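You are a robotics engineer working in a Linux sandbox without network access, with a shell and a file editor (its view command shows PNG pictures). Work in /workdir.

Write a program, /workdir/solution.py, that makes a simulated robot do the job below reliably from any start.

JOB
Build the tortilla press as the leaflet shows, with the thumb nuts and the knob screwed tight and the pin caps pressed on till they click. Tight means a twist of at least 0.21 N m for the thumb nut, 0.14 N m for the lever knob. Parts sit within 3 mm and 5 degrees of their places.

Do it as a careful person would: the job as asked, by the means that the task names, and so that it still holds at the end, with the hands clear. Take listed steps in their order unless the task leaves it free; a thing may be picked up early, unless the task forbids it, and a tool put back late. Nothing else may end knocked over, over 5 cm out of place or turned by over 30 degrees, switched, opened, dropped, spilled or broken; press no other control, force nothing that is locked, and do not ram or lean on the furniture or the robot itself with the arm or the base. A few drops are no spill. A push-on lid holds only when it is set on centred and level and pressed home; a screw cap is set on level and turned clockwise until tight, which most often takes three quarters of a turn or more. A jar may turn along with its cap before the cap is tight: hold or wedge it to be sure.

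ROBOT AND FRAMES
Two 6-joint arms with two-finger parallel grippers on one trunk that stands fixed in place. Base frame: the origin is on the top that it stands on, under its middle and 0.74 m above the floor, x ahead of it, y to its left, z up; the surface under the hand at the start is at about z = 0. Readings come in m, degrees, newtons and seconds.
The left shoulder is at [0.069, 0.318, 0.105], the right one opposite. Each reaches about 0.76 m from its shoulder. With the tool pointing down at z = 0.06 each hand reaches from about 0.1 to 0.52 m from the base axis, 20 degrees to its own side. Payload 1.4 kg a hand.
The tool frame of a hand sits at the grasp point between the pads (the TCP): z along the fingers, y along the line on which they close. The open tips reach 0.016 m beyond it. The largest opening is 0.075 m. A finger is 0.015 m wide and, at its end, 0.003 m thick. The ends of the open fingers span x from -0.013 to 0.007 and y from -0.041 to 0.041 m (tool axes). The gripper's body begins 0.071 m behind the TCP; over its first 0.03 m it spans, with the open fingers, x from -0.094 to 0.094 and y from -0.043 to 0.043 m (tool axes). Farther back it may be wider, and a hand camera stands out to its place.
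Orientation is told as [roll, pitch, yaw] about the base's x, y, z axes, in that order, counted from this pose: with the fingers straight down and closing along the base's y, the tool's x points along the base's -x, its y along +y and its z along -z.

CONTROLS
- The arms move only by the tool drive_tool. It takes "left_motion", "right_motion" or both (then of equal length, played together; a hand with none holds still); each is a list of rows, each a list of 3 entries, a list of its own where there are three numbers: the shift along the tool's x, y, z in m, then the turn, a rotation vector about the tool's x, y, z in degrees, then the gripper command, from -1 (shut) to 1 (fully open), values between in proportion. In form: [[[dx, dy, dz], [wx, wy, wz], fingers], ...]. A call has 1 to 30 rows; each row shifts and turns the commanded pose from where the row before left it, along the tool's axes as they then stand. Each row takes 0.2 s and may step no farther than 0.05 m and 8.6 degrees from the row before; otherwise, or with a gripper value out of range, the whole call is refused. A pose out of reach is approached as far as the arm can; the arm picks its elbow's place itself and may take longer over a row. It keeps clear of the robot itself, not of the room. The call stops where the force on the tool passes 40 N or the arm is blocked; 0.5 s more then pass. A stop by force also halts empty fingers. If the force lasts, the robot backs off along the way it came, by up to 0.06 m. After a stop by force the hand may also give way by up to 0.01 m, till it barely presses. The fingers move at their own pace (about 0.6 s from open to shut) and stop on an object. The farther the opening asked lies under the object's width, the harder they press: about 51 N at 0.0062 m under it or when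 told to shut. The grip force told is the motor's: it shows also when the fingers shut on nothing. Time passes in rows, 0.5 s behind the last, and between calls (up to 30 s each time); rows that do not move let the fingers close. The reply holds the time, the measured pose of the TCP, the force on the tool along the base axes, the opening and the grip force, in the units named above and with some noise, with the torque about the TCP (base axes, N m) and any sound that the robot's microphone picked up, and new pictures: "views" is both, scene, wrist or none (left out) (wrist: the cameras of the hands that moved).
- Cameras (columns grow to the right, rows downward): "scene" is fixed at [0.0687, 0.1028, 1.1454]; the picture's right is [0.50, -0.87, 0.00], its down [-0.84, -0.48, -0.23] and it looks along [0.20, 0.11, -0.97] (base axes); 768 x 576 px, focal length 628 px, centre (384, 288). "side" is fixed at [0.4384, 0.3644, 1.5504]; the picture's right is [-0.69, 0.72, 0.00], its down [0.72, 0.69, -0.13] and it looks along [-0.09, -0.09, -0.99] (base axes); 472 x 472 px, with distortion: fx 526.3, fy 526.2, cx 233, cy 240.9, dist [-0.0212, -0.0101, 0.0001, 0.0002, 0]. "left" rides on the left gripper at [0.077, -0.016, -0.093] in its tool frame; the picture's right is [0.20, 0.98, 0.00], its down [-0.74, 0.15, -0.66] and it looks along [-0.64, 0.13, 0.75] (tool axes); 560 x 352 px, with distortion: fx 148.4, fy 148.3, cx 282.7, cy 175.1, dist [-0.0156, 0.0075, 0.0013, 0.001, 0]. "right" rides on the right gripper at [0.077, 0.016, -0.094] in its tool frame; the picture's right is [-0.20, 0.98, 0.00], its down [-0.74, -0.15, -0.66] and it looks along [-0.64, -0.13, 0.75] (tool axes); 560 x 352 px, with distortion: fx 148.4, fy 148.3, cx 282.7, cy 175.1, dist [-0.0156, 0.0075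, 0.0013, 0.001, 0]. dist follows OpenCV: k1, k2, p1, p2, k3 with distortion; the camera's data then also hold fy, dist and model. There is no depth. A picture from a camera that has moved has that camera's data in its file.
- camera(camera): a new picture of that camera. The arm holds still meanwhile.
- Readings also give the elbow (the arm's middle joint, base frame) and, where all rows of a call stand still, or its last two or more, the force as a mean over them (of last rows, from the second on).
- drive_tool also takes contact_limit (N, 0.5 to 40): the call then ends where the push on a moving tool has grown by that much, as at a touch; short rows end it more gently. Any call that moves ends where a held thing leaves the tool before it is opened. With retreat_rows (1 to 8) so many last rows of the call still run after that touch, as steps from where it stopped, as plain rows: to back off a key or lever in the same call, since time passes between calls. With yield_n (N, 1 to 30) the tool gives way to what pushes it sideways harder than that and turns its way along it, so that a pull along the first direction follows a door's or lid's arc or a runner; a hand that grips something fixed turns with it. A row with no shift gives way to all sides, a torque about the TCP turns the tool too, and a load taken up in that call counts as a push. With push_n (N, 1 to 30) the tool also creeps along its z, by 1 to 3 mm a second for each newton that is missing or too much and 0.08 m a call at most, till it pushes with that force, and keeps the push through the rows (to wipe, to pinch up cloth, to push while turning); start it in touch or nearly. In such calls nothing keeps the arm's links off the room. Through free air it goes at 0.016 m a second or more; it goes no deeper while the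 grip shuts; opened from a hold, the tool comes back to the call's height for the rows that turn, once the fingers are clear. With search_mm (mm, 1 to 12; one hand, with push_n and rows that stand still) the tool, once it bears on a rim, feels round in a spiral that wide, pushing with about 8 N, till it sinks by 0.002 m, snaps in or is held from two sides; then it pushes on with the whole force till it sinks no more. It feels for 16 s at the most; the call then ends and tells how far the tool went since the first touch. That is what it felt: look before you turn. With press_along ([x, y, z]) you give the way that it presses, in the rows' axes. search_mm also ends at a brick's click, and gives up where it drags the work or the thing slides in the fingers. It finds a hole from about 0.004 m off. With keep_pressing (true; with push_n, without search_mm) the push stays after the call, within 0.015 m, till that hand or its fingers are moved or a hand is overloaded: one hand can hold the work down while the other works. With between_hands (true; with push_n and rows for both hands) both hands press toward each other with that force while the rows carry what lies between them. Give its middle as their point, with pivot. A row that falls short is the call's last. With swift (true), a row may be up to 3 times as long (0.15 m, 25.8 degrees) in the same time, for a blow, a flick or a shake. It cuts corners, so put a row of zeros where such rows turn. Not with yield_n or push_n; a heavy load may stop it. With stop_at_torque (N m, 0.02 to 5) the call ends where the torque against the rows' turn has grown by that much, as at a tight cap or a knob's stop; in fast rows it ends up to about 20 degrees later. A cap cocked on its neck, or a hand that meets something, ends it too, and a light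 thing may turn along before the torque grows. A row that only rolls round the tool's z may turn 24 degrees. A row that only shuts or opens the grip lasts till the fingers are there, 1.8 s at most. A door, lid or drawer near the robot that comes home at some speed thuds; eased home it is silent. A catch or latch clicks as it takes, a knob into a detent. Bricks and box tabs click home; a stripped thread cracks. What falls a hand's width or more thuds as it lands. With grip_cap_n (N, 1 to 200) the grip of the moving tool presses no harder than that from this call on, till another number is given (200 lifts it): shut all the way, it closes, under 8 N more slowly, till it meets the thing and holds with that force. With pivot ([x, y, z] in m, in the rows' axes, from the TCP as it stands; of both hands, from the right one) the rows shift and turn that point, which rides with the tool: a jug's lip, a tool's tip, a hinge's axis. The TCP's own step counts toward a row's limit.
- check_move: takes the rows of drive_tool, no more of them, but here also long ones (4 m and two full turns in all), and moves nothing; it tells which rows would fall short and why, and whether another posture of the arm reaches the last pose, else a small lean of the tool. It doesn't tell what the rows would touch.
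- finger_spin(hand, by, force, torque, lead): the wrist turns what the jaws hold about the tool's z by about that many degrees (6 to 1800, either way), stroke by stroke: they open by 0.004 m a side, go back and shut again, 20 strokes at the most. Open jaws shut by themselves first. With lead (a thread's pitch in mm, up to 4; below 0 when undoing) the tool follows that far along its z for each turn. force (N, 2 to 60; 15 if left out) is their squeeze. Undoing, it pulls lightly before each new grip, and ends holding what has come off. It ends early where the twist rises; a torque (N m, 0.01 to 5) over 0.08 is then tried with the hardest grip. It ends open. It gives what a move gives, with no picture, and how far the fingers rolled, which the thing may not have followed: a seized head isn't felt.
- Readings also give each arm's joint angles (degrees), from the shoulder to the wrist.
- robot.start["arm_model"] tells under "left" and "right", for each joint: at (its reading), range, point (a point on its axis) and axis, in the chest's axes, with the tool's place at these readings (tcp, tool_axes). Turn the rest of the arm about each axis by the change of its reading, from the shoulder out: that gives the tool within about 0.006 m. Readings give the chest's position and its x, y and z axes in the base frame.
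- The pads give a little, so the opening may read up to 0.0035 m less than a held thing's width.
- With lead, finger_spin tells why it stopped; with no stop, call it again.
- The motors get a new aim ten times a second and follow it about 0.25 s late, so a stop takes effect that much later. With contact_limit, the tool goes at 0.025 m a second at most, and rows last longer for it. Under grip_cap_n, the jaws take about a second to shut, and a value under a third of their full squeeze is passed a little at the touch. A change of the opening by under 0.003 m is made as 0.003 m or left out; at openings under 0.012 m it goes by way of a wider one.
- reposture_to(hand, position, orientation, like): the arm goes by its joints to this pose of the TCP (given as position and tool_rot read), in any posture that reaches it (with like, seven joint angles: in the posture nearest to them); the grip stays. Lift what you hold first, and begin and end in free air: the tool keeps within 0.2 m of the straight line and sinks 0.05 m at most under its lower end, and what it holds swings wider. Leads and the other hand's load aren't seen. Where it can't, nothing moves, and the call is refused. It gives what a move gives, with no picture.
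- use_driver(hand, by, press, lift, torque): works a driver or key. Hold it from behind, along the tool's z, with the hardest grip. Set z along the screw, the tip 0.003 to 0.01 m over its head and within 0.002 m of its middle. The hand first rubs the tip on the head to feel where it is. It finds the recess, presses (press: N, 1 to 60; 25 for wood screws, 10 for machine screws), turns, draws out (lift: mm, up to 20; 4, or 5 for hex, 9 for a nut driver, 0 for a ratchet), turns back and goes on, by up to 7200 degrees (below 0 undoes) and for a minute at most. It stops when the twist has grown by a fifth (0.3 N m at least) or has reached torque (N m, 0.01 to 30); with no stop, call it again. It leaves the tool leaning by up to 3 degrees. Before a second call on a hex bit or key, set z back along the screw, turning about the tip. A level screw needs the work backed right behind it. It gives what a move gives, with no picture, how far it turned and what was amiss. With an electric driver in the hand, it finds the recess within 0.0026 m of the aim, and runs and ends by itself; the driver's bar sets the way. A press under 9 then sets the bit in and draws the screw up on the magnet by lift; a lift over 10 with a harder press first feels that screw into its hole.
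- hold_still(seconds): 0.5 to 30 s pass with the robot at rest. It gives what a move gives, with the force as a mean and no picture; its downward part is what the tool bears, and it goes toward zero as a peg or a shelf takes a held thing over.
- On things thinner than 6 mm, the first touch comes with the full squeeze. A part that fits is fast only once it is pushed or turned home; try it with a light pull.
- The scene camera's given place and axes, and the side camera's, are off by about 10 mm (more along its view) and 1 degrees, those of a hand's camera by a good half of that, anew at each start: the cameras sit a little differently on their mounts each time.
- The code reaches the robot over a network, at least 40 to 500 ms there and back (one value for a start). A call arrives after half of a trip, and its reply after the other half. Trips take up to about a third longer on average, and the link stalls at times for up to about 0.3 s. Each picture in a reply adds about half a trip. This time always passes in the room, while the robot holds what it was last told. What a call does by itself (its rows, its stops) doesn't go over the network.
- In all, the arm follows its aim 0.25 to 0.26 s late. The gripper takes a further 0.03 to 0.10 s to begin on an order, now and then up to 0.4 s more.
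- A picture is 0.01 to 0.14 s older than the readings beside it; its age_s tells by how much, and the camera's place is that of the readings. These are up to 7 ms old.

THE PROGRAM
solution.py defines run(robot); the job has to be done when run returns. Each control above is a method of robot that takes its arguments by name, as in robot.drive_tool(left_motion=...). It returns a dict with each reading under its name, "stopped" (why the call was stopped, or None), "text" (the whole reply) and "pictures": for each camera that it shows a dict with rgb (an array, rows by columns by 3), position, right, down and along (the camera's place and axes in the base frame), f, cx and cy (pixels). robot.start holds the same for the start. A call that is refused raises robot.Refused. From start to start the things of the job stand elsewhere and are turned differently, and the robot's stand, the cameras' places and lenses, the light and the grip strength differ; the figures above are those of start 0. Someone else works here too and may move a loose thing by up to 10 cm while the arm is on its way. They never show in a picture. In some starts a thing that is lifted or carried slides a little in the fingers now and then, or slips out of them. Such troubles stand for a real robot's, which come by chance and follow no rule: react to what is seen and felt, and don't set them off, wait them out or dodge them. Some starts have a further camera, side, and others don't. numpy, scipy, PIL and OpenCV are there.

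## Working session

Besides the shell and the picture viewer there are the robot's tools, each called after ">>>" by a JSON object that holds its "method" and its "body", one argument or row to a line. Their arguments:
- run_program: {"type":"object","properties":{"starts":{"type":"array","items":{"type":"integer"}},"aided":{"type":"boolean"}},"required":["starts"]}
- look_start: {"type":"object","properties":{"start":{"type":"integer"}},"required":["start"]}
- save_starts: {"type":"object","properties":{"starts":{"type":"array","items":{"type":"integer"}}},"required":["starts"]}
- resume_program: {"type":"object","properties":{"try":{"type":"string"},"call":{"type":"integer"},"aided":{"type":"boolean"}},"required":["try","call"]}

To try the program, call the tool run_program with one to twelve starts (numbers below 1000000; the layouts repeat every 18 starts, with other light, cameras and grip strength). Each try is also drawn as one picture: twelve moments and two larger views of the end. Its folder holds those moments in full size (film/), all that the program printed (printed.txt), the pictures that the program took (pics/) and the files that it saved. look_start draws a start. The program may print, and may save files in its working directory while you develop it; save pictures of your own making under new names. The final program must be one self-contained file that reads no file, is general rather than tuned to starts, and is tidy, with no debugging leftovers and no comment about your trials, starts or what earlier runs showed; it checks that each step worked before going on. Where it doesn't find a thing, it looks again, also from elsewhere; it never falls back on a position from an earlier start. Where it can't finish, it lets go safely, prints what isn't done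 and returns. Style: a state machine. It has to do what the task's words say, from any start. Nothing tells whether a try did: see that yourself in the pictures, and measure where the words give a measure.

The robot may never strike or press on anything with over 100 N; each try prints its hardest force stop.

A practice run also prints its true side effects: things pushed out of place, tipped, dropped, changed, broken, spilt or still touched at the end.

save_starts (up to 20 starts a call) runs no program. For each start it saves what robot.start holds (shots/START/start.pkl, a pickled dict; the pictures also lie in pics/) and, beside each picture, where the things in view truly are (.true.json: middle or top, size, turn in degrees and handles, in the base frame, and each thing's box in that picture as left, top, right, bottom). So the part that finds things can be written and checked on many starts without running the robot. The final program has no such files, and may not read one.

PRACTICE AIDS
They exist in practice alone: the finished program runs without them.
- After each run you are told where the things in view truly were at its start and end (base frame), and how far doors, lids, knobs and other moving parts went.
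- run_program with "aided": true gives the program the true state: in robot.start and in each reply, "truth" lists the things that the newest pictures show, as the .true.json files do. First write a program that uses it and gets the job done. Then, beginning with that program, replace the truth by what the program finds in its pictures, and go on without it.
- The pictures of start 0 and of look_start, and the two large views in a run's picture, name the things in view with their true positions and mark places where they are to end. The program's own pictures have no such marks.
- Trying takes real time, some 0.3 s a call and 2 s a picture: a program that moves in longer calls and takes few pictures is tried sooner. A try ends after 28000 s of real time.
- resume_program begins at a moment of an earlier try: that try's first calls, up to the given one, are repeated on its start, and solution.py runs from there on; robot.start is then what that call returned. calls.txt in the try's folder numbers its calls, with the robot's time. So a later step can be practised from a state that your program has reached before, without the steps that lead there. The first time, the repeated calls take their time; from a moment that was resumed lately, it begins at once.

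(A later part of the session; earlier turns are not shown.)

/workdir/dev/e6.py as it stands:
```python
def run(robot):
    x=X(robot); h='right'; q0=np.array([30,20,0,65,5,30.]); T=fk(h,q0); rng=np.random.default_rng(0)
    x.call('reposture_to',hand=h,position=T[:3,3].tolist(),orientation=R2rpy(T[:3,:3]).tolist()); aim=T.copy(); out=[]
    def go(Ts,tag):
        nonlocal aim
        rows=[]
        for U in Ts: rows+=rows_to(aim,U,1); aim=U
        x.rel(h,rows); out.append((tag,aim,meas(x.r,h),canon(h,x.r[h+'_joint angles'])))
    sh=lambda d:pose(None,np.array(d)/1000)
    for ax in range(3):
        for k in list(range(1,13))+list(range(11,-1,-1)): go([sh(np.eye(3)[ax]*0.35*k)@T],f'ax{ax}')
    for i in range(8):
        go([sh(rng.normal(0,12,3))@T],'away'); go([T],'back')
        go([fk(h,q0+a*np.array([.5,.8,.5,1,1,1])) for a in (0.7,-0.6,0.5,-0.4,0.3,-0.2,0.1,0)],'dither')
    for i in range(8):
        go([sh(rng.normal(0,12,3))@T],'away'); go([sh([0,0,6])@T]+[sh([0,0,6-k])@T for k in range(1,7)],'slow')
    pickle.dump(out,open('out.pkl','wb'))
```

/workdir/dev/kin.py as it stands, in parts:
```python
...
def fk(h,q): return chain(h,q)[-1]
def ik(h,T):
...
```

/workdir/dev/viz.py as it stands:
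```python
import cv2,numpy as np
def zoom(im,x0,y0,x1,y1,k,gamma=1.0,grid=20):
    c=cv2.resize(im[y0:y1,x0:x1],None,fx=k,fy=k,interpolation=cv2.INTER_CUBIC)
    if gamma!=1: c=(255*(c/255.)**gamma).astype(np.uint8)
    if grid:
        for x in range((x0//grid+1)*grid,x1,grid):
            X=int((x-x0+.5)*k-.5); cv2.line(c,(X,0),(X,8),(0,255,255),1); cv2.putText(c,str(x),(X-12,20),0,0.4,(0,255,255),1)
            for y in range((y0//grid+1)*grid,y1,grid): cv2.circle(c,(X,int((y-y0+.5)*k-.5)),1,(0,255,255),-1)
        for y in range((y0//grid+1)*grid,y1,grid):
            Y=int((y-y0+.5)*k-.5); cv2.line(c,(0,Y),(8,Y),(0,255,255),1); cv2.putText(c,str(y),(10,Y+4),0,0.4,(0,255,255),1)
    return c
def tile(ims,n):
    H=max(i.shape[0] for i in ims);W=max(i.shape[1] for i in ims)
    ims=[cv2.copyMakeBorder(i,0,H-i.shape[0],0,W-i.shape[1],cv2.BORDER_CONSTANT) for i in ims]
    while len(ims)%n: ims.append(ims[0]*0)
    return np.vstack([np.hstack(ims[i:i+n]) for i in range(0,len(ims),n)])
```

```bash
cd /workdir/dev; python - <<'E'
from lib0 import *
import glob
out=pickle.load(open(sorted(glob.glob('../runs/*/out.pkl'))[-1],'rb')); T=fk('right',[30,20,0,65,5,30.]); q0=np.array([30,20,0,65,5,30.])
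for tag,A,M,q in out:
    if tag!='away': print(tag,((A-T)[:3,3]*1000).round(1),((M-T)[:3,3]*1000).round(1),(ik('right',A)-q0).round(2),(q-q0).round(1))
E
```

```text
ax0 [0.4 0.  0. ] [-0.4  0.2 -2. ] [-0.03  0.07 -0.09  0.03  0.   -0.03] [ 0.1  0.5 -0.2  0.1  0.  -0.1]
ax0 [0.7 0.  0. ] [-0.2 -0.3 -1.9] [-0.05  0.14 -0.19  0.05  0.   -0.05] [ 0.   0.5 -0.2  0.1  0.  -0.1]
ax0 [1. 0. 0.] [-0.2 -0.2 -2. ] [-0.08  0.2  -0.28  0.08  0.01 -0.08] [ 0.   0.5 -0.1  0.1  0.  -0.1]
ax0 [1.4 0.  0. ] [-0.1 -0.3 -2. ] [-0.11  0.27 -0.37  0.11  0.01 -0.11] [ 0.   0.5 -0.2  0.1  0.  -0.1]
ax0 [1.7 0.  0. ] [-0.1 -0.3 -2. ] [-0.14  0.34 -0.46  0.14  0.01 -0.14] [ 0.   0.5 -0.2  0.1  0.  -0.1]
ax0 [2.1 0.  0. ] [-0.1 -0.3 -2. ] [-0.16  0.41 -0.56  0.16  0.01 -0.16] [ 0.   0.5 -0.2  0.1  0.  -0.1]
ax0 [2.5 0.  0. ] [ 1.2 -0.  -1. ] [-0.19  0.48 -0.65  0.19  0.02 -0.19] [-0.1  0.5 -0.4  0.2  0.  -0.1]
ax0 [2.8 0.  0. ] [ 1.3  0.1 -0.9] [-0.22  0.55 -0.75  0.22  0.02 -0.22] [-0.1  0.5 -0.4  0.1  0.  -0.1]
ax0 [3.1 0.  0. ] [ 1.3  0.1 -0.9] [-0.24  0.61 -0.84  0.25  0.02 -0.24] [-0.1  0.5 -0.4  0.1  0.  -0.1]
ax0 [3.5 0.  0. ] [ 1.4 -0.  -0.9] [-0.27  0.68 -0.93  0.27  0.02 -0.27] [-0.1  0.5 -0.4  0.1  0.  -0.1]
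ax0 [3.9 0.  0. ] [ 2.2 -0.8 -1. ] [-0.3   0.75 -1.03  0.3   0.03 -0.3 ] [-0.3  0.5 -0.4  0.1  0.  -0.2]
ax0 [4.2 0.  0. ] [3.3 0.1 0.4] [-0.32  0.82 -1.12  0.33  0.03 -0.32] [-0.2  0.5 -0.7  0.1  0.  -0.2]
ax0 [3.9 0.  0. ] [3.3 0.1 0.4] [-0.3   0.75 -1.03  0.3   0.03 -0.3 ] [-0.2  0.5 -0.7  0.1  0.  -0.2]
ax0 [3.5 0.  0. ] [3.3 0.1 0.5] [-0.27  0.68 -0.93  0.27  0.02 -0.27] [-0.2  0.5 -0.7  0.1  0.  -0.2]
ax0 [3.1 0.  0. ] [3.3 0.1 0.5] [-0.24  0.61 -0.84  0.25  0.02 -0.24] [-0.2  0.5 -0.7  0.1  0.  -0.2]
ax0 [2.8 0.  0. ] [3.3 0.1 0.5] [-0.22  0.55 -0.75  0.22  0.02 -0.22] [-0.2  0.5 -0.7  0.1  0.  -0.2]
ax0 [2.5 0.  0. ] [3.  0.4 0.7] [-0.19  0.48 -0.65  0.19  0.02 -0.19] [-0.2  0.4 -0.7  0.1  0.  -0.2]
ax0 [2.1 0.  0. ] [2.2 1.  0.2] [-0.16  0.41 -0.56  0.16  0.01 -0.16] [ 0.   0.4 -0.6  0.1  0.  -0.2]
ax0 [1.7 0.  0. ] [2.3 0.2 0. ] [-0.14  0.34 -0.46  0.14  0.01 -0.14] [-0.1  0.5 -0.6  0.1  0.  -0.2]
ax0 [1.4 0.  0. ] [2.3 0.2 0. ] [-0.11  0.27 -0.37  0.11  0.01 -0.11] [-0.1  0.5 -0.6  0.1  0.  -0.2]
ax0 [1. 0. 0.] [ 1.  -0.4 -1.4] [-0.08  0.2  -0.28  0.08  0.01 -0.08] [-0.1  0.4 -0.2  0.1  0.  -0.2]
ax0 [0.7 0.  0. ] [ 0.9 -0.4 -1.4] [-0.05  0.14 -0.19  0.05  0.   -0.05] [-0.1  0.4 -0.2  0.1  0.  -0.2]
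ax0 [0.4 0.  0. ] [ 0.8 -0.3 -0.7] [-0.03  0.07 -0.09  0.03  0.   -0.03] [-0.1  0.3 -0.2  0.1  0.  -0.2]
ax0 [0. 0. 0.] [ 1.  -0.5 -0.9] [-0. -0.  0.  0. -0. -0.] [-0.1  0.3 -0.2  0.1  0.  -0.2]
ax1 [0.  0.4 0. ] [ 0.9 -0.5 -0.9] [ 0.05  0.04 -0.05  0.01 -0.    0.05] [-0.1  0.3 -0.2  0.1  0.  -0.2]
ax1 [0.  0.7 0. ] [ 0.7 -0.  -1. ] [ 0.09  0.08 -0.1   0.02 -0.01  0.09] [ 0.   0.3 -0.2  0.1  0.  -0.1]
ax1 [0. 1. 0.] [ 0.7 -0.1 -1. ] [ 0.14  0.11 -0.15  0.03 -0.01  0.14] [ 0.   0.3 -0.2  0.1  0.  -0.1]
ax1 [0.  1.4 0. ] [ 0.7 -0.1 -0.9] [ 0.19  0.15 -0.21  0.04 -0.02  0.19] [ 0.   0.3 -0.2  0.1  0.  -0.1]
ax1 [0.  1.8 0. ] [ 0.6  0.1 -0.9] [ 0.24  0.19 -0.26  0.05 -0.02  0.24] [ 0.   0.3 -0.2  0.1  0.  -0.1]
ax1 [0.  2.1 0. ] [ 0.6  0.1 -0.9] [ 0.28  0.23 -0.31  0.06 -0.02  0.28] [ 0.   0.3 -0.2  0.1  0.  -0.1]
ax1 [0.  2.4 0. ] [-0.   0.7 -1.1] [ 0.33  0.27 -0.36  0.07 -0.03  0.33] [ 0.1  0.3 -0.2  0.1  0.   0. ]
ax1 [0.  2.8 0. ] [ 0.1  0.7 -1. ] [ 0.38  0.3  -0.41  0.08 -0.03  0.38] [ 0.1  0.3 -0.2  0.1  0.   0. ]
ax1 [0.  3.2 0. ] [-0.2  1.1 -1. ] [ 0.42  0.34 -0.47  0.09 -0.04  0.42] [ 0.2  0.3 -0.2  0.1  0.   0.1]
ax1 [0.  3.5 0. ] [-0.6  1.6 -1.1] [ 0.47  0.38 -0.52  0.1  -0.04  0.47] [ 0.3  0.3 -0.2  0.1  0.   0.2]
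ax1 [0.  3.9 0. ] [-0.6  1.5 -1.1] [ 0.52  0.42 -0.57  0.11 -0.05  0.52] [ 0.2  0.3 -0.2  0.1  0.   0.2]
ax1 [0.  4.2 0. ] [-0.9  2.5 -1.1] [ 0.56  0.46 -0.62  0.12 -0.05  0.56] [ 0.4  0.3 -0.2  0.1  0.   0.3]
ax1 [0.  3.9 0. ] [-0.8  2.4 -1.1] [ 0.52  0.42 -0.57  0.11 -0.05  0.52] [ 0.3  0.3 -0.2  0.1  0.   0.2]
ax1 [0.  3.5 0. ] [-0.6  2.1 -1.1] [ 0.47  0.38 -0.52  0.1  -0.04  0.47] [ 0.3  0.3 -0.2  0.1  0.   0.2]
ax1 [0.  3.2 0. ] [-0.5  2.  -1.1] [ 0.42  0.34 -0.47  0.09 -0.04  0.42] [ 0.3  0.3 -0.2  0.1  0.   0.2]
ax1 [0.  2.8 0. ] [-0.5  2.  -1.1] [ 0.38  0.3  -0.41  0.08 -0.03  0.38] [ 0.3  0.3 -0.2  0.1  0.   0.2]
ax1 [0.  2.4 0. ] [-0.5  2.  -1.1] [ 0.33  0.27 -0.36  0.07 -0.03  0.33] [ 0.3  0.3 -0.2  0.1  0.   0.2]
ax1 [0.  2.1 0. ] [-0.5  1.4 -0.9] [ 0.28  0.23 -0.31  0.06 -0.02  0.28] [ 0.2  0.3 -0.2  0.1  0.   0.2]
ax1 [0.  1.8 0. ] [-0.   0.7 -0.9] [ 0.24  0.19 -0.26  0.05 -0.02  0.24] [ 0.1  0.3 -0.2  0.1  0.   0.1]
ax1 [0.  1.4 0. ] [-0.   0.7 -0.9] [ 0.19  0.15 -0.21  0.04 -0.02  0.19] [ 0.1  0.3 -0.2  0.1  0.   0.1]
ax1 [0. 1. 0.] [-0.   0.7 -0.9] [ 0.14  0.11 -0.15  0.03 -0.01  0.14] [ 0.1  0.3 -0.2  0.1  0.   0.1]
ax1 [0.  0.7 0. ] [-0.   0.7 -0.9] [ 0.09  0.08 -0.1   0.02 -0.01  0.09] [ 0.1  0.3 -0.2  0.1  0.   0.1]
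ax1 [0.  0.4 0. ] [-0.   0.7 -0.8] [ 0.05  0.04 -0.05  0.01 -0.    0.05] [ 0.1  0.3 -0.2  0.1  0.   0.1]
ax1 [0. 0. 0.] [-1.2  0.3 -1.4] [-0. -0.  0.  0. -0. -0.] [0.1 0.2 0.1 0.1 0.  0.1]
ax2 [0.  0.  0.4] [-1.2  0.3 -1.4] [-0.   -0.01 -0.07  0.08 -0.   -0.  ] [0.1 0.2 0.1 0.1 0.  0.1]
ax2 [0.  0.  0.7] [-1.2  0.3 -1.4] [-0.   -0.02 -0.14  0.15 -0.   -0.  ] [0.1 0.2 0.1 0.1 0.  0.1]
ax2 [0. 0. 1.] [-1.  -0.1 -1.4] [-0.   -0.03 -0.21  0.23 -0.   -0.  ] [0.  0.2 0.1 0.1 0.  0.1]
ax2 [0.  0.  1.4] [-0.9 -0.1 -1.3] [-0.   -0.03 -0.27  0.31 -0.   -0.  ] [0.  0.2 0.1 0.1 0.  0.1]
ax2 [0.  0.  1.8] [-0.9 -0.1 -1.3] [-0.   -0.04 -0.34  0.38 -0.   -0.  ] [0.  0.2 0.1 0.1 0.  0.1]
ax2 [0.  0.  2.1] [-0.8 -0.4 -1. ] [-0.   -0.05 -0.41  0.46 -0.   -0.  ] [0.  0.1 0.1 0.1 0.  0. ]
ax2 [0.  0.  2.4] [-0.8 -0.4 -1. ] [-0.   -0.06 -0.48  0.54 -0.   -0.  ] [0.  0.1 0.1 0.1 0.  0. ]
ax2 [0.  0.  2.8] [-1.   0.1 -0.5] [-0.   -0.06 -0.55  0.62 -0.   -0.  ] [ 0.1  0.2 -0.1  0.2  0.   0. ]
ax2 [0.  0.  3.2] [-0.6 -0.2 -0.2] [-0.   -0.07 -0.62  0.69 -0.   -0.  ] [ 0.   0.1 -0.1  0.2  0.   0. ]
ax2 [0.  0.  3.5] [-0.6 -0.2 -0.2] [-0.   -0.08 -0.69  0.77 -0.   -0.  ] [ 0.   0.1 -0.1  0.2  0.   0. ]
ax2 [0.  0.  3.9] [-0.6 -0.2 -0.2] [-0.   -0.09 -0.76  0.85 -0.   -0.  ] [ 0.   0.1 -0.1  0.2  0.   0. ]
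ax2 [0.  0.  4.2] [-0.2 -0.7  0.2] [-0.   -0.09 -0.83  0.92 -0.   -0.  ] [-0.1  0.1 -0.2  0.4  0.  -0.1]
ax2 [0.  0.  3.9] [-0.4 -0.6  0.3] [-0.   -0.09 -0.76  0.85 -0.   -0.  ] [ 0.   0.1 -0.2  0.4  0.   0. ]
ax2 [0.  0.  3.5] [-0.4 -0.6  0.4] [-0.   -0.08 -0.69  0.77 -0.   -0.  ] [ 0.   0.1 -0.2  0.4  0.   0. ]
ax2 [0.  0.  3.2] [-0.5 -0.2  0.3] [-0.   -0.07 -0.62  0.69 -0.   -0.  ] [ 0.   0.1 -0.2  0.4  0.   0. ]
ax2 [0.  0.  2.8] [-0.5 -0.2  0.4] [-0.   -0.06 -0.55  0.62 -0.   -0.  ] [ 0.   0.1 -0.2  0.4  0.   0. ]
ax2 [0.  0.  2.4] [-0.5 -0.2  0.4] [-0.   -0.06 -0.48  0.54 -0.   -0.  ] [ 0.   0.1 -0.2  0.4  0.   0. ]
ax2 [0.  0.  2.1] [-0.6 -0.3  0.1] [-0.   -0.05 -0.41  0.46 -0.   -0.  ] [ 0.   0.1 -0.1  0.3  0.   0. ]
ax2 [0.  0.  1.8] [-0.6 -0.3  0.1] [-0.   -0.04 -0.34  0.38 -0.   -0.  ] [ 0.   0.1 -0.1  0.3  0.   0. ]
ax2 [0.  0.  1.4] [-0.7 -0.3  0.1] [-0.   -0.03 -0.27  0.31 -0.   -0.  ] [ 0.   0.1 -0.1  0.3  0.   0. ]
ax2 [0. 0. 1.] [-0.7 -0.3  0.1] [-0.   -0.03 -0.21  0.23 -0.   -0.  ] [ 0.   0.1 -0.1  0.3  0.   0. ]
ax2 [0.  0.  0.7] [-1.  -0.5 -1. ] [-0.   -0.02 -0.14  0.15 -0.   -0.  ] [0.  0.1 0.2 0.1 0.  0. ]
ax2 [0.  0.  0.4] [-0.8 -0.7 -1. ] [-0.   -0.01 -0.07  0.08 -0.   -0.  ] [0.  0.1 0.2 0.1 0.  0. ]
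ax2 [0. 0. 0.] [-0.9 -0.7 -1. ] [-0. -0.  0.  0. -0. -0.] [0.  0.1 0.2 0.1 0.  0. ]
back [0. 0. 0.] [-0.7 -1.4 -0.7] [-0. -0.  0.  0. -0. -0.] [-0.2  0.   0.2  0.1  0.  -0.2]
dither [0. 0. 0.] [-0.4 -0.1 -0.1] [-0. -0.  0.  0. -0. -0.] [ 0.  -0.1  0.1  0.   0.1  0. ]
back [0. 0. 0.] [ 0.4 -1.   0.1] [-0. -0.  0.  0. -0. -0.] [-0.2 -0.1  0.2 -0.1  0.1 -0.2]
dither [0. 0. 0.] [0.8 0.6 0.5] [-0. -0.  0.  0. -0. -0.] [ 0.   0.  -0.1 -0.1  0.1  0.2]
back [0. 0. 0.] [-0.1  1.1 -1.6] [-0. -0.  0.  0. -0. -0.] [ 0.1  0.3 -0.1 -0.1  0.   0.2]
dither [0. 0. 0.] [ 0.7 -0.1 -0.2] [-0. -0.  0.  0. -0. -0.] [-0.1 -0.1  0.1 -0.2  0.  -0.1]
back [0. 0. 0.] [-0.6 -0.2  0.6] [-0. -0.  0.  0. -0. -0.] [ 0.  -0.6  0.6 -0.5  0.   0. ]
dither [0. 0. 0.] [-0.2  0.4 -0.3] [-0. -0.  0.  0. -0. -0.] [ 0.   0.1 -0.1  0.1  0.1  0.1]
back [0. 0. 0.] [-0.5  0.7  0.7] [-0. -0.  0.  0. -0. -0.] [ 0.1 -0.3  0.3 -0.2  0.1  0.1]
dither [0. 0. 0.] [-0.3  0.1 -0.8] [-0. -0.  0.  0. -0. -0.] [ 0.   0.1  0.1 -0.1  0.   0.1]
back [0. 0. 0.] [0.5 0.3 0.7] [-0. -0.  0.  0. -0. -0.] [ 0.  -0.3  0.3 -0.5  0.   0. ]
dither [0. 0. 0.] [-0.5  0.6 -0.8] [-0. -0.  0.  0. -0. -0.] [ 0.1  0.1  0.1 -0.1  0.   0.2]
back [0. 0. 0.] [ 0.3  2.3 -2.9] [-0. -0.  0.  0. -0. -0.] [ 0.3  0.8 -0.4  0.   0.   0.2]
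dither [0. 0. 0.] [ 0.2  0.7 -0.3] [-0. -0.  0.  0. -0. -0.] [ 0.   0.1 -0.1  0.   0.   0.2]
back [0. 0. 0.] [-0.2 -0.8 -2. ] [-0. -0.  0.  0. -0. -0.] [-0.1  0.7 -0.4  0.6  0.  -0.1]
dither [0. 0. 0.] [-0.4  0.2 -0.2] [-0. -0.  0.  0. -0. -0.] [ 0.1 -0.1  0.1 -0.1 -0.1  0.1]
slow [0. 0. 0.] [-0.5 -0.6 -1.9] [-0. -0.  0.  0. -0. -0.] [ 0.   0.4 -0.1  0.3 -0.1 -0.1]
slow [0. 0. 0.] [0.5 0.3 2.9] [-0. -0.  0.  0. -0. -0.] [ 0.1 -0.2 -0.4  0.3 -0.1  0. ]
slow [0. 0. 0.] [-0.6  1.6  2.9] [-0. -0.  0.  0. -0. -0.] [ 0.3 -0.2 -0.4  0.4 -0.1  0.2]
slow [0. 0. 0.] [-0.   1.7 -1.1] [-0. -0.  0.  0. -0. -0.] [ 0.3  0.6 -0.5  0.3 -0.1  0.2]
slow [0. 0. 0.] [0.8 1.8 3. ] [-0. -0.  0.  0. -0. -0.] [ 0.2  0.1 -0.9  0.6 -0.1  0.2]
slow [0. 0. 0.] [ 0.8  1.1 -1.3] [-0. -0.  0.  0. -0. -0.] [ 0.1  0.8 -0.8  0.5 -0.1  0. ]
slow [0. 0. 0.] [ 0.7  1.1 -1.1] [-0. -0.  0.  0. -0. -0.] [ 0.1  0.8 -0.7  0.5 -0.1  0. ]
slow [0. 0. 0.] [-0.   2.  -1.7] [-0. -0.  0.  0. -0. -0.] [ 0.3  0.8 -0.7  0.4 -0.1  0.2]
```

```bash
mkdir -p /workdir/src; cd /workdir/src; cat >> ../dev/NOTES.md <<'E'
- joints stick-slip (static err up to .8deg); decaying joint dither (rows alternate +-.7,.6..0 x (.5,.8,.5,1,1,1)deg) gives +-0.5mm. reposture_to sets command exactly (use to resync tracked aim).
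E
cat > s1_math.py <<'E'
"""Builds the tortilla press with two arms.

The parts are found in the pictures by fitting edge models of them. One Kalman filter holds the
places of the parts together with the errors of the arms and cameras. A planner picks hands, grips
and paths, and a state machine goes through the leaflet's steps, checking each one.

Lengths are in m and angles in degrees, but the part drawings are in mm and twists hold radians.
"""
import itertools
from collections import namedtuple

import cv2
import numpy as np
from scipy.spatial import cKDTree
from scipy.spatial.transform import Rotation

MM = 0.001
DEG = np.pi / 180
X, Y, Z = np.eye(3)


class Trouble(Exception):
    """A step did not go as planned."""


# ---------------------------------------------------------------------------------------------
# Poses
# ---------------------------------------------------------------------------------------------

def norm(v):
    return np.linalg.norm(v, axis=-1)


def unit(v):
    return v / np.maximum(norm(v), 1e-12)[..., None]


def grid(*axes):
    return np.stack(np.meshgrid(*axes, indexing="ij"), -1).reshape(-1, len(axes))


def pose(R=None, p=(0, 0, 0)):
    T = np.eye(4)
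    if R is not None:
        T[:3, :3] = R
    T[:3, 3] = p
    return T


def shift(x=0.0, y=0.0, z=0.0):
    return pose(None, (x, y, z))


def turn(axis, degrees):
    """Poses turned about axis number 0, 1 or 2; takes one angle or an array of them."""
    a = np.radians(degrees)
    i, j = (axis + 1) % 3, (axis + 2) % 3
    T = np.zeros(np.shape(a) + (4, 4))
    T[..., axis, axis] = T[..., 3, 3] = 1
    T[..., i, i] = T[..., j, j] = np.cos(a)
    T[..., j, i] = np.sin(a)
    T[..., i, j] = -T[..., j, i]
    return T


def inv(T):
    U = np.zeros_like(T)
    U[..., :3, :3] = np.swapaxes(T[..., :3, :3], -1, -2)
    U[..., :3, 3] = -(U[..., :3, :3] @ T[..., :3, 3:])[..., 0]
    U[..., 3, 3] = 1
    return U


def apply(T, points):
    """Moves a point or a list of points by a pose, or by each of a stack of poses."""
    points = np.asarray(points, float)
    origin = T[..., :3, 3] if points.ndim == 1 else T[..., None, :3, 3]
    return points @ np.swapaxes(T[..., :3, :3], -1, -2) + origin


def twist(d):
    """The pose of a shift and a rotation vector; takes one or a stack."""
    d = np.asarray(d, float)
    if d.ndim == 1:
        return pose(cv2.Rodrigues(d[3:])[0], d[:3])
    T = np.tile(np.eye(4), (len(d), 1, 1))
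    T[:, :3, :3] = Rotation.from_rotvec(d[:, 3:]).as_matrix()
    T[:, :3, 3] = d[:, :3]
    return T


def untwist(T):
    return np.r_[T[:3, 3], Rotation.from_matrix(T[:3, :3]).as_rotvec()]


def adjoint(T):
    R, (x, y, z) = T[:3, :3], T[:3, 3]
    A = np.zeros((6, 6))
    A[:3, :3] = A[3:, 3:] = R
    A[:3, 3:] = np.array([[0, -z, y], [z, 0, -x], [-y, x, 0]]) @ R
    return A


def between(A, B, shares):
    """Poses on the straight way from A to B."""
    return A @ twist(np.outer(shares, untwist(inv(A) @ B)))


def apart(A, B):
    """The distance and the angle between two poses."""
    d = untwist(inv(A) @ B)
    return norm(d[:3]), norm(d[3:]) / DEG


def heading(T):
    return np.degrees(np.arctan2(T[1, 0], T[0, 0]))


def spread(mm, degrees):
    """The covariance of a twist from its deviations, each one number or three."""
    return np.diag(np.r_[np.ones(3) * mm * MM, np.ones(3) * degrees * DEG] ** 2)


E
cat > s2_shapes.py <<'E'
# ---------------------------------------------------------------------------------------------
# Part drawings (mm). x runs from the lever bracket to the hinge, y along the pins, z up.
# ---------------------------------------------------------------------------------------------

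SMOOTH, CREASE, LINE = 0, 1, 2
AXES = {"z": [0, 1, 2], "y": [1, 2, 0]}


def ring(outline, level, axis="z"):
    """A flat outline set at a level: (x, y) points along z, or (z, x) points along y."""
    return np.c_[outline, np.full(len(outline), level)][:, AXES[axis]]


def disc(radius, centre=(0, 0), corners=24):
    a = (np.arange(corners) + 0.5) * 2 * np.pi / corners
    return np.c_[np.cos(a), np.sin(a)] * radius * 2 / (1 + np.cos(np.pi / corners)) + centre


def octagon(across):
    points = disc(1, corners=8)
    return points / points.max() * across / 2


def oblong(u0, u1, v0, v1, radius=0):
    corners = ((u1, v1, -1, -1), (u0, v1, 1, -1), (u0, v0, 1, 1), (u1, v0, -1, 1))
    points = []
    for k, ((u, v, su, sv), r) in enumerate(zip(corners, np.broadcast_to(radius, 4))):
        a = np.radians(90 * k + np.linspace(0, 90, 5 if r else 1))
        points += list(np.c_[u + r * (su + np.cos(a)), v + r * (sv + np.sin(a))])
    return np.array(points)


class Shape:
    """Convex solids, with points sampled along their edges and a box round each."""

    def __init__(self, step=1.5):
        self.step = step
        self.samples, self.solids, self.boxes, self.hulls = [], [], [], []

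    def edges(self, starts, ends, faces_a, faces_b, kinds):
        kinds = np.broadcast_to(kinds, len(starts))
        for a, b, face_a, face_b, kind in zip(starts, ends, faces_a, faces_b, kinds):
            length = norm(b - a)
            count = max(1, round(length / self.step))
            shares = (np.arange(count)[:, None] + 0.5) / count
            common = np.r_[(b - a) / length, face_a, face_b, kind, length / count * MM]
            self.samples.append(np.c_[(a + (b - a) * shares) * MM, np.tile(common, (count, 1))])
        return self

    def loft(self, rings, sharp=40, unseen=(), rounding=0.0):
        """A solid through rings of points; those numbered in unseen show no edge."""
        G = np.array(rings, float)
        H = np.roll(G, -1, 1)
        centre = G.mean((0, 1))
        sides = unit(np.cross(H[1:] - G[:-1], G[1:] - H[:-1]))
        outward = (G[1:] + H[1:] + G[:-1] + H[:-1]) / 4 - centre
        sides *= np.sign((outward * sides).sum((1, 2)))[:, None, None]
        ends = [unit(np.cross(G[i] - G[i].mean(0), H[i] - G[i].mean(0)).sum(0)) for i in (0, -1)]
        ends = [e * np.sign(e @ (G[i].mean(0) - centre)) for e, i in zip(ends, (0, -1))]
        faces = [np.broadcast_to(ends[0], G[0].shape), *sides, np.broadcast_to(ends[1], G[0].shape)]
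        runs = [(G[i], H[i], faces[i], faces[i + 1]) for i in range(len(G)) if i not in unseen]
        runs += [(G[i], G[i + 1], side, np.roll(side, 1, 0)) for i, side in enumerate(sides)]
        for a, b, face_a, face_b in runs:
            creased = (face_a * face_b).sum(1) < np.cos(sharp * DEG)
            self.edges(a, b, face_a, face_b, creased * CREASE)
        hull = G.reshape(-1, 3) * MM
        normals = np.vstack([sides.reshape(-1, 3), ends])
        low, high = hull.min(0), hull.max(0)
        middle = (low + high) / 2
        self.solids.append((normals, (hull @ normals.T).max(0), middle, norm(hull - middle).max()))
        self.boxes.append((middle, (high - low) / 2, rounding * MM))
        self.hulls.append(hull)
        return self

    def prism(self, outline, a, b, axis="z", **options):
        return self.loft([ring(outline, a, axis), ring(outline, b, axis)], **options)

    def lathe(self, profile, centre=(0, 0), axis="z", **options):
        rounding = max(r for r, _ in profile) if axis == "z" else 0
        rings = [ring(disc(r, centre), level, axis) for r, level in profile]
        return self.loft(rings, rounding=rounding, **options)

    def circle(self, radius, centre, level, facing, axis="z", kind=CREASE, corners=24):
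        """The rim of a hole, or a drawn line, on a flat face."""
        G = ring(disc(radius, centre, corners), level, axis)
        face = ring(np.zeros((corners, 2)), facing, axis)
        return self.edges(G, np.roll(G, -1, 0), face, face, kind)

    def done(self):
        table = np.vstack(self.samples)
        self.points, self.tangents, self.faces_a, self.faces_b = np.split(table[:, :12], 4, 1)
        self.kinds, self.lengths = table[:, 12:].T
        self.low, self.high = self.points.min(0), self.points.max(0)
        self.middle = (self.low + self.high) / 2
        self.radius = norm(self.points - self.middle).max()
        cells = np.round(self.points / min(0.014, self.radius / 2))
        self.skeleton = self.points[np.unique(cells, axis=0, return_index=True)[1]]
        return self

    def facing(self, eye):
        """Which samples lie on an outline or a crease as seen from eye."""
        sight = eye - self.points
        a, b = (sight * self.faces_a).sum(1) > 0, (sight * self.faces_b).sum(1) > 0
        return np.flatnonzero((a != b) | (a & (self.kinds != SMOOTH)))

    def hides(self, eye, points, grow=-0.2 * MM):
        """Which points the solids, grown a little, hide from eye."""
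        far = norm(points - eye)
        rays = (points - eye) / far[:, None]
        hidden = np.zeros(len(points), bool)
        for normals, offsets, middle, radius in self.solids:
            along = rays @ (middle - eye)
            passing = ((middle - eye) ** 2).sum() - along ** 2 < (radius + 2 * abs(grow)) ** 2
            i = np.flatnonzero(passing & (along - radius < far) & ~hidden)
            if len(i):
                rate = rays[i] @ normals.T
                at = (offsets + grow - normals @ eye) / np.where(np.abs(rate) < 1e-9, 1e-9, rate)
                enter = np.maximum(np.where(rate < 0, at, -1).max(1), 0)
                hidden[i] = enter < np.minimum(np.where(rate >= 0, at, 9).min(1), far[i] - 0.3 * MM)
        return hidden


BOARD_TOP, STUD_TOP, FOOT = 24.1, 40.0, 3.0
FORK_X, FORK_STUD_Y, FORK_HOLE_Z = -117.6, 57.0, 77.2
HINGE_X, HINGE_STUD_Y, HINGE_HOLE_Z = 118.9, 67.8, 35.2
EAR_INSIDE, EAR_OUTSIDE, EAR_ABOVE_HOLE = 14.9, 18.7, 12.8
PLATE_HOLE_X, RIB_TOP, PEGS_X, PEG_TOP = 118.0, 48.4, -9.9, 60.1
PAD_TOP = 16.0
LEVER_HOLE_X, LEVER_HOLE_Z, LEVER_TOP, LEVER_STUD_X, LEVER_STUD_TOP = -110.0, 10.7, 21.1, 108.5, 32.1
SHANK, PIN_HEAD, CAP_LENGTH = 52.3, 16.9, 17.3
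STUDS = [(x, side * y) for x, y in ((FORK_X, FORK_STUD_Y), (HINGE_X, HINGE_STUD_Y))
         for side in (1, -1)]


def stud(shape, centre, bottom, top, radius=2.9):
    return shape.lathe([(radius, bottom), (radius, top - 1), (radius - 0.8, top)], centre, sharp=95)


def draw_base():
    shape = Shape(2.5).prism(oblong(-144.6, 144.6, -94.7, 94.7, 2.6), -0.6, BOARD_TOP)
    shape.circle(82.3, (1, 0), BOARD_TOP, 1, kind=LINE, corners=96)
    for centre in STUDS:
        stud(shape, centre, BOARD_TOP, STUD_TOP)
    return shape


def draw_bracket(reach, stud_y, hole_z):
    shape = Shape().prism(oblong(-18, 18, -reach, reach, 5.2), -0.3, FOOT)
    ear = oblong(FOOT, hole_z + EAR_ABOVE_HOLE, -13.7, 13.7, (4.6, 0, 0, 4.6))
    for side in (-1, 1):
        shape.circle(3.9, (0, side * stud_y), FOOT, 1)
        shape.prism(ear, side * EAR_INSIDE, side * EAR_OUTSIDE, "y")
        shape.circle(4.8, (hole_z, 0), side * EAR_INSIDE, -side, "y")
        shape.circle(4.8, (hole_z, 0), side * EAR_OUTSIDE, side, "y")
    return shape


def draw_plate():
    shape = Shape(2).prism(oblong(-90, 90, -90, 90, 12), -0.3, 15.9, rounding=12)
    shape.prism(oblong(16.8, RIB_TOP, -74.8, 132, (4, 4, 0, 4)), -14, 14, "y")
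    for side in (-1, 1):
        shape.circle(4.3, (35, PLATE_HOLE_X), side * 14, side, "y")
        stud(shape, (PEGS_X + side * 25, 0), RIB_TOP, PEG_TOP, 3.75)
    return shape


def draw_lever():
    shape = Shape().prism(oblong(-0.3, LEVER_TOP, -123.2, 123.2, 4.5), -13.9, 13.9, "y")
    for side in (-1, 1):
        shape.circle(4.3, (LEVER_HOLE_Z, LEVER_HOLE_X), side * 13.9, side, "y")
    return stud(shape, (LEVER_STUD_X, 0), LEVER_TOP, LEVER_STUD_TOP)


def draw_pad():
    shape = Shape().prism(oblong(-40, 40, -14, 14, 5), -0.3, PAD_TOP, rounding=5)
    return shape.circle(4.65, (-25, 0), PAD_TOP, 1).circle(4.65, (25, 0), PAD_TOP, 1)


def draw_nut():
    shape = Shape().lathe([(13.6, 4.1), (13.6, 13.2)]).lathe([(9.3, 0), (9.3, 4.1)])
    return shape.circle(3, (0, 0), 13.7, 1, corners=12)


def draw_knob():
    head = [(17.55, 15.4), (17.55, 27.4), (16.5, 29.5), (9.3, 32.5), (1, 33.5)]
    return Shape().lathe([(10.9, 0), (10.9, 15.4)]).lathe(head, sharp=70)


def draw_pin():
    """Its origin lies under the head; the shank points along -y."""
    shape = Shape().prism(octagon(21.4), 0, PIN_HEAD, "y")
    return shape.lathe([(3.9, 0), (3.9, -45), (2.2, -SHANK)], axis="y")


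def draw_cap():
    """Its origin lies in the mouth, which faces +y."""
    return Shape().prism(octagon(21.9), -CAP_LENGTH, 0, "y").circle(5.2, (0, 0), 0, 1, "y")


def draw_rest():
    shape = Shape().prism(oblong(-45, 45, -12, 12), -0.3, 7, unseen=(1,))
    for a, b in ((-45, -34.3), (-25.7, 25.7), (34.3, 45)):
        shape.prism(oblong(a, b, -12, 12), 7, 11.8, unseen=(0,))
    return shape


SHAPES = {
    "base": draw_base().done(),
    "fork": draw_bracket(73, FORK_STUD_Y, FORK_HOLE_Z).done(),
    "hinge": draw_bracket(83.9, HINGE_STUD_Y, HINGE_HOLE_Z).done(),
    "plate": draw_plate().done(),
    "lever": draw_lever().done(),
    "pad": draw_pad().done(),
    "nut": draw_nut().done(),
    "knob": draw_knob().done(),
    "pin": draw_pin().done(),
    "cap": draw_cap().done(),
    "rest": draw_rest().done(),
}

# The lines of the two fingers that a hand's camera sees, with y counted outward from the pad.
FINGER_LINES = {
    "carrier": ([(5.8, 2.8, 15.8), (6.35, 7.35, -12.3), (5.85, 23.3, -49), (5.1, 24.2, -68)],
                [(5.8, 2.8, 15.8), (3.6, 0.5, 15.9), (-6.7, -0.2, 13), (-59.4, 3.2, -44.1)]),
    "runner": ([(5.8, 2.4, 15.8), (6.05, 7.4, -12.5), (6.3, 24.8, -54.5), (6.4, 24.75, -62.1)],
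               [(5.8, 2.4, 15.8), (4.1, 0.2, 15.9), (-9, -0.2, 13), (-57.3, 2.5, -43.8)]),
}
FINGER_SECTIONS = ((16, 2.6, -7), (-12, 7.5, -30), (-51, 24, -64), (-72, 24.5, -80))


def draw_finger_lines(side, opening):
    shape = Shape()
    for name, outward in (("carrier", side), ("runner", -side)):
        for line in FINGER_LINES[name]:
            points = (np.array(line) + Y * opening / MM / 2) * (1, outward, 1)
            front = np.tile(X, (len(points) - 1, 1))
            shape.edges(points[:-1], points[1:], front, front, CREASE)
    return shape.done()


def draw_finger(outward):
    shape = Shape(20)
    rings = [[(6.2, 0, z), (6.2, outward * thick, z), (back, outward * thick * 0.6, z), (back, 0, z)]
             for z, thick, back in FINGER_SECTIONS]
    for i in range(len(rings) - 1):
        shape.loft(rings[i:i + 2])
    return shape.prism(oblong(-12, 6.5, *sorted((outward * 24, -outward * 38))), -77, -65).done()


FINGERS = {outward: draw_finger(outward) for outward in (-1, 1)}
PALM = Shape(20).prism(oblong(-87, 6.5, -46, 46), -100, -73).lathe([(32, -200), (32, -100)], (-44, 0))
PALM.done()


E
cat > s3_vision.py <<'E'
# ---------------------------------------------------------------------------------------------
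# Pictures, and fitting a shape's edges to one
# ---------------------------------------------------------------------------------------------

PIXEL_CENTRE = np.array([-0.35, -0.31])
OPPONENT_COLOURS = np.array([[0.33, 0.34, 0.33], [0.7, 0, -0.7], [-0.4, 0.8, -0.4]], np.float32)
FIT_ROUNDS = ((6, (3, 2)), (4, (1.5, 1, 1)), (2.5, (0.8, 0.7)))
Fit = namedtuple("Fit", "offset information score size")


class Picture:
    def __init__(self, data):
        self.rgb = data["rgb"]
        self.size = np.array(self.rgb.shape[1::-1])
        self.focal = np.array([data["f"], data.get("fy", data["f"])])
        self.centre = np.array([data["cx"], data["cy"]]) + PIXEL_CENTRE
        self.distortion = np.array(data.get("dist", np.zeros(5)), float)
        axes = np.array([data["right"], data["down"], data["along"]]).T
        self.stated_pose = pose(Rotation.from_matrix(axes).as_matrix(), data["position"])
        self.colours = cv2.GaussianBlur(self.rgb.astype(np.float32) @ OPPONENT_COLOURS.T, (0, 0), 0.6)
        self.maps = {}

    def project(self, points):
        """The pixels of points given in the camera's frame."""
        depth = np.maximum(points[..., 2], 1e-3)
        x, y = (np.clip(points[..., i] / depth, -2.6, 2.6) for i in (0, 1))
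        k1, k2, p1, p2, k3 = self.distortion.tolist()
        r2 = x * x + y * y
        scale = 1 + r2 * (k1 + r2 * (k2 + r2 * k3)) + 2 * p1 * y + 2 * p2 * x
        return np.stack([x * scale + p2 * r2, y * scale + p1 * r2], -1) * self.focal + self.centre

    def rays(self, pixels):
        ideal = (np.asarray(pixels, float) - self.centre) / self.focal
        rays = np.c_[ideal, np.ones(len(ideal))]
        for _ in range(5):
            rays[:, :2] += (pixels - self.project(rays)) / self.focal * 0.8
        return rays

    def shows(self, points, pixels, border=3):
        inside = (pixels > border) & (pixels < self.size - 1 - border)
        return inside[..., 0] & inside[..., 1] & (points[..., 2] > 0.02)

    def across(self, points, tangents):
        """Unit normals, in the picture, of edges through points."""
        along = unit(self.project(points + tangents * 1e-4) - self.project(points))
        return np.stack([-along[..., 1], along[..., 0]], -1)

    def motion(self, points, normals):
        """How far each edge point moves along its normal for a twist in the camera's frame."""
        pixels = self.project(points)
        pull = np.stack([((self.project(points + axis * 1e-5) - pixels) * normals).sum(1) / 1e-5
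                         for axis in (X, Y, Z)], 1)
        return np.c_[pull, np.cross(points, pull)]

    def outline(self, shape, T, hidden, gap=1.5):
        """The samples of a shape at T that can be seen, about gap pixels apart, with weights."""
        eye = inv(T)[:3, 3]
        chosen = shape.facing(eye)
        points = apply(T, shape.points[chosen])
        pixels = self.project(points)
        ahead = self.project(points + shape.tangents[chosen] @ T[:3, :3].T * 1e-4)
        spans = norm(ahead - pixels) * shape.lengths[chosen] / 1e-4 * self.shows(points, pixels)
        keep = np.diff(np.floor(np.r_[0, np.cumsum(spans)] / gap)) > 0
        keep[keep] = ~shape.hides(eye, shape.points[chosen[keep]])
        keep[keep] = ~hidden(points[keep])
        return chosen[keep], np.clip(spans[keep] / gap, 1, 2)

    def edge_peaks(self, pixels, normals, is_line, reach):
        """Offsets and strengths of the four clearest edges on each normal."""
        steps = np.arange(-reach - 1.5, reach + 1.51, 0.5)
        middle = pixels[:, None] + normals[:, None] * steps[:, None]
        aside = np.c_[normals[:, 1], -normals[:, 0]][:, None]
        a, b, c = (cv2.remap(self.colours, (middle + k * aside).astype(np.float32), None,
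                             cv2.INTER_CUBIC, borderMode=cv2.BORDER_REPLICATE) for k in (-1, 0, 1))
        profile = (a + b + c) / 3
        step = norm(profile[:, 4:] - profile[:, :-4]) / 2 + norm(profile[:, 3:-1] - profile[:, 1:-3])
        dip = 2 * (profile[:, 4:, 0] + profile[:, :-4, 0] - 2 * profile[:, 2:-2, 0])
        response = np.where(is_line[:, None], dip, step)
        before, here, after = response[:, :-2], response[:, 1:-1], response[:, 2:]
        strength = np.maximum(here - 1.5 * norm(c - a)[:, 3:-3] - 4, 0) * (here > before) * (here >= after)
        bend = np.maximum(2 * here - before - after, 1e-6)
        offsets = steps[3:-3] + np.clip(0.25 * (after - before) / bend, -0.5, 0.5)
        best = np.argsort(-strength, axis=1)[:, :4]
        return np.take_along_axis(offsets, best, 1), np.take_along_axis(strength, best, 1)

    def edge_maps(self, blur):
        """For eight directions, how near each pixel is to an edge running that way."""
        if blur not in self.maps:
            gx, gy = (cv2.Sobel(self.colours, cv2.CV_32F, *d) / 8 for d in ((1, 0), (0, 1)))
            xx, xy, yy = (cv2.GaussianBlur((a * b).sum(2), (0, 0), 0.8)
                          for a, b in ((gx, gx), (gx, gy), (gy, gy)))
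            width = 2 * (blur // 2) + 1
            maps = []
            for angle in np.arange(8) * np.pi / 4:
                power = (xx - yy) * float(np.cos(angle)) + 2 * xy * float(np.sin(angle)) - 0.4 * (xx + yy)
                edge = np.maximum(np.sqrt(np.maximum(power, 0) / 0.6) - 1.5, 0)
                edge /= edge + 6
                near = cv2.GaussianBlur(cv2.dilate(edge, np.ones((width, width))), (0, 0), blur * 0.6)
                maps.append(near - 0.7 * cv2.blur(edge, (6 * width + 1, 6 * width + 1)))
            self.maps[blur] = np.array(maps)
        return self.maps[blur]

    def rough_scores(self, points, tangents, poses, blur):
        """How well edge points meet the picture's edges under each of many poses."""
        maps, scores = self.edge_maps(blur), []
        for some in np.array_split(poses, 1 + len(poses) * len(points) // 40000):
            placed = apply(some, points)
            pixels = self.project(placed)
            along = self.project(placed + tangents @ np.swapaxes(some[:, :3, :3], 1, 2) * 1e-4) - pixels
            direction = np.rint(np.arctan2(along[..., 0], -along[..., 1]) / np.pi * 8).astype(int) % 8
            shown = self.shows(placed, pixels, 1)
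            cells = np.rint(pixels).astype(int) * shown[..., None]
            scores.append((maps[direction, cells[..., 1], cells[..., 0]] * shown).mean(1))
        return np.concatenate(scores)


def match_edges(offsets, strengths, expected, sigma):
    """For each point, the miss to its likeliest edge and how good that match is."""
    misses = offsets - expected[:, None]
    quality = strengths / (strengths + 20) * np.exp(-0.5 * (misses / sigma) ** 2)
    best = quality.argmax(1)[:, None]
    return np.take_along_axis(misses, best, 1)[:, 0], np.take_along_axis(quality, best, 1)[:, 0]


def refine(picture, shape, T, prior, hidden, offset):
    """Pulls the shape, at T @ twist(offset) in the camera's frame, onto the picture's edges."""
    stiffness = np.linalg.inv(prior)
    for reach, sigmas in FIT_ROUNDS:
        U = T @ twist(offset)
        chosen, weights = picture.outline(shape, U, hidden)
        if len(chosen) < 8:
            return None
        points = apply(U, shape.points[chosen])
        pixels = picture.project(points)
        normals = picture.across(points, shape.tangents[chosen] @ U[:3, :3].T)
        motion = picture.motion(points, normals) @ adjoint(U)
        motion[:, :3] = motion[:, :3] @ twist(offset)[:3, :3].T
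        pairs = cKDTree(pixels).query_pairs(3.0, output_type="ndarray")
        a, b = pairs.T
        beside = np.abs(((pixels[a] - pixels[b]) * normals[a]).sum(1)) > 0.5
        crowded = np.unique(pairs[beside & (np.abs((normals[a] * normals[b]).sum(1)) > 0.92)])
        weights[crowded] *= 0.2
        peaks = picture.edge_peaks(pixels, normals, shape.kinds[chosen] == LINE, reach)
        step = np.zeros(6)
        for sigma in np.repeat(sigmas, 2):
            misses, quality = match_edges(*peaks, motion @ step, sigma)
            trust = weights * quality / max(sigma, 1) ** 2 / (1 + weights.sum() / 600)
            information = motion.T @ (motion * trust[:, None])
            step += np.linalg.solve(information + stiffness,
                                    motion.T @ (trust * misses) - stiffness @ (offset + step))
        offset = offset + step
    quality = match_edges(*peaks, motion @ step, 0.8)[1]
    return Fit(offset, information, weights @ quality / weights.sum(), weights.sum())


def first_guesses(picture, shape, T, prior, hidden):
    """Offsets to refine from: where the prior is wide, the best of a grid laid over it."""
    chosen = picture.outline(shape, T, hidden, gap=3)[0]
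    if len(chosen) < 5:
        return []
    chosen = chosen[::1 + len(chosen) // 90]
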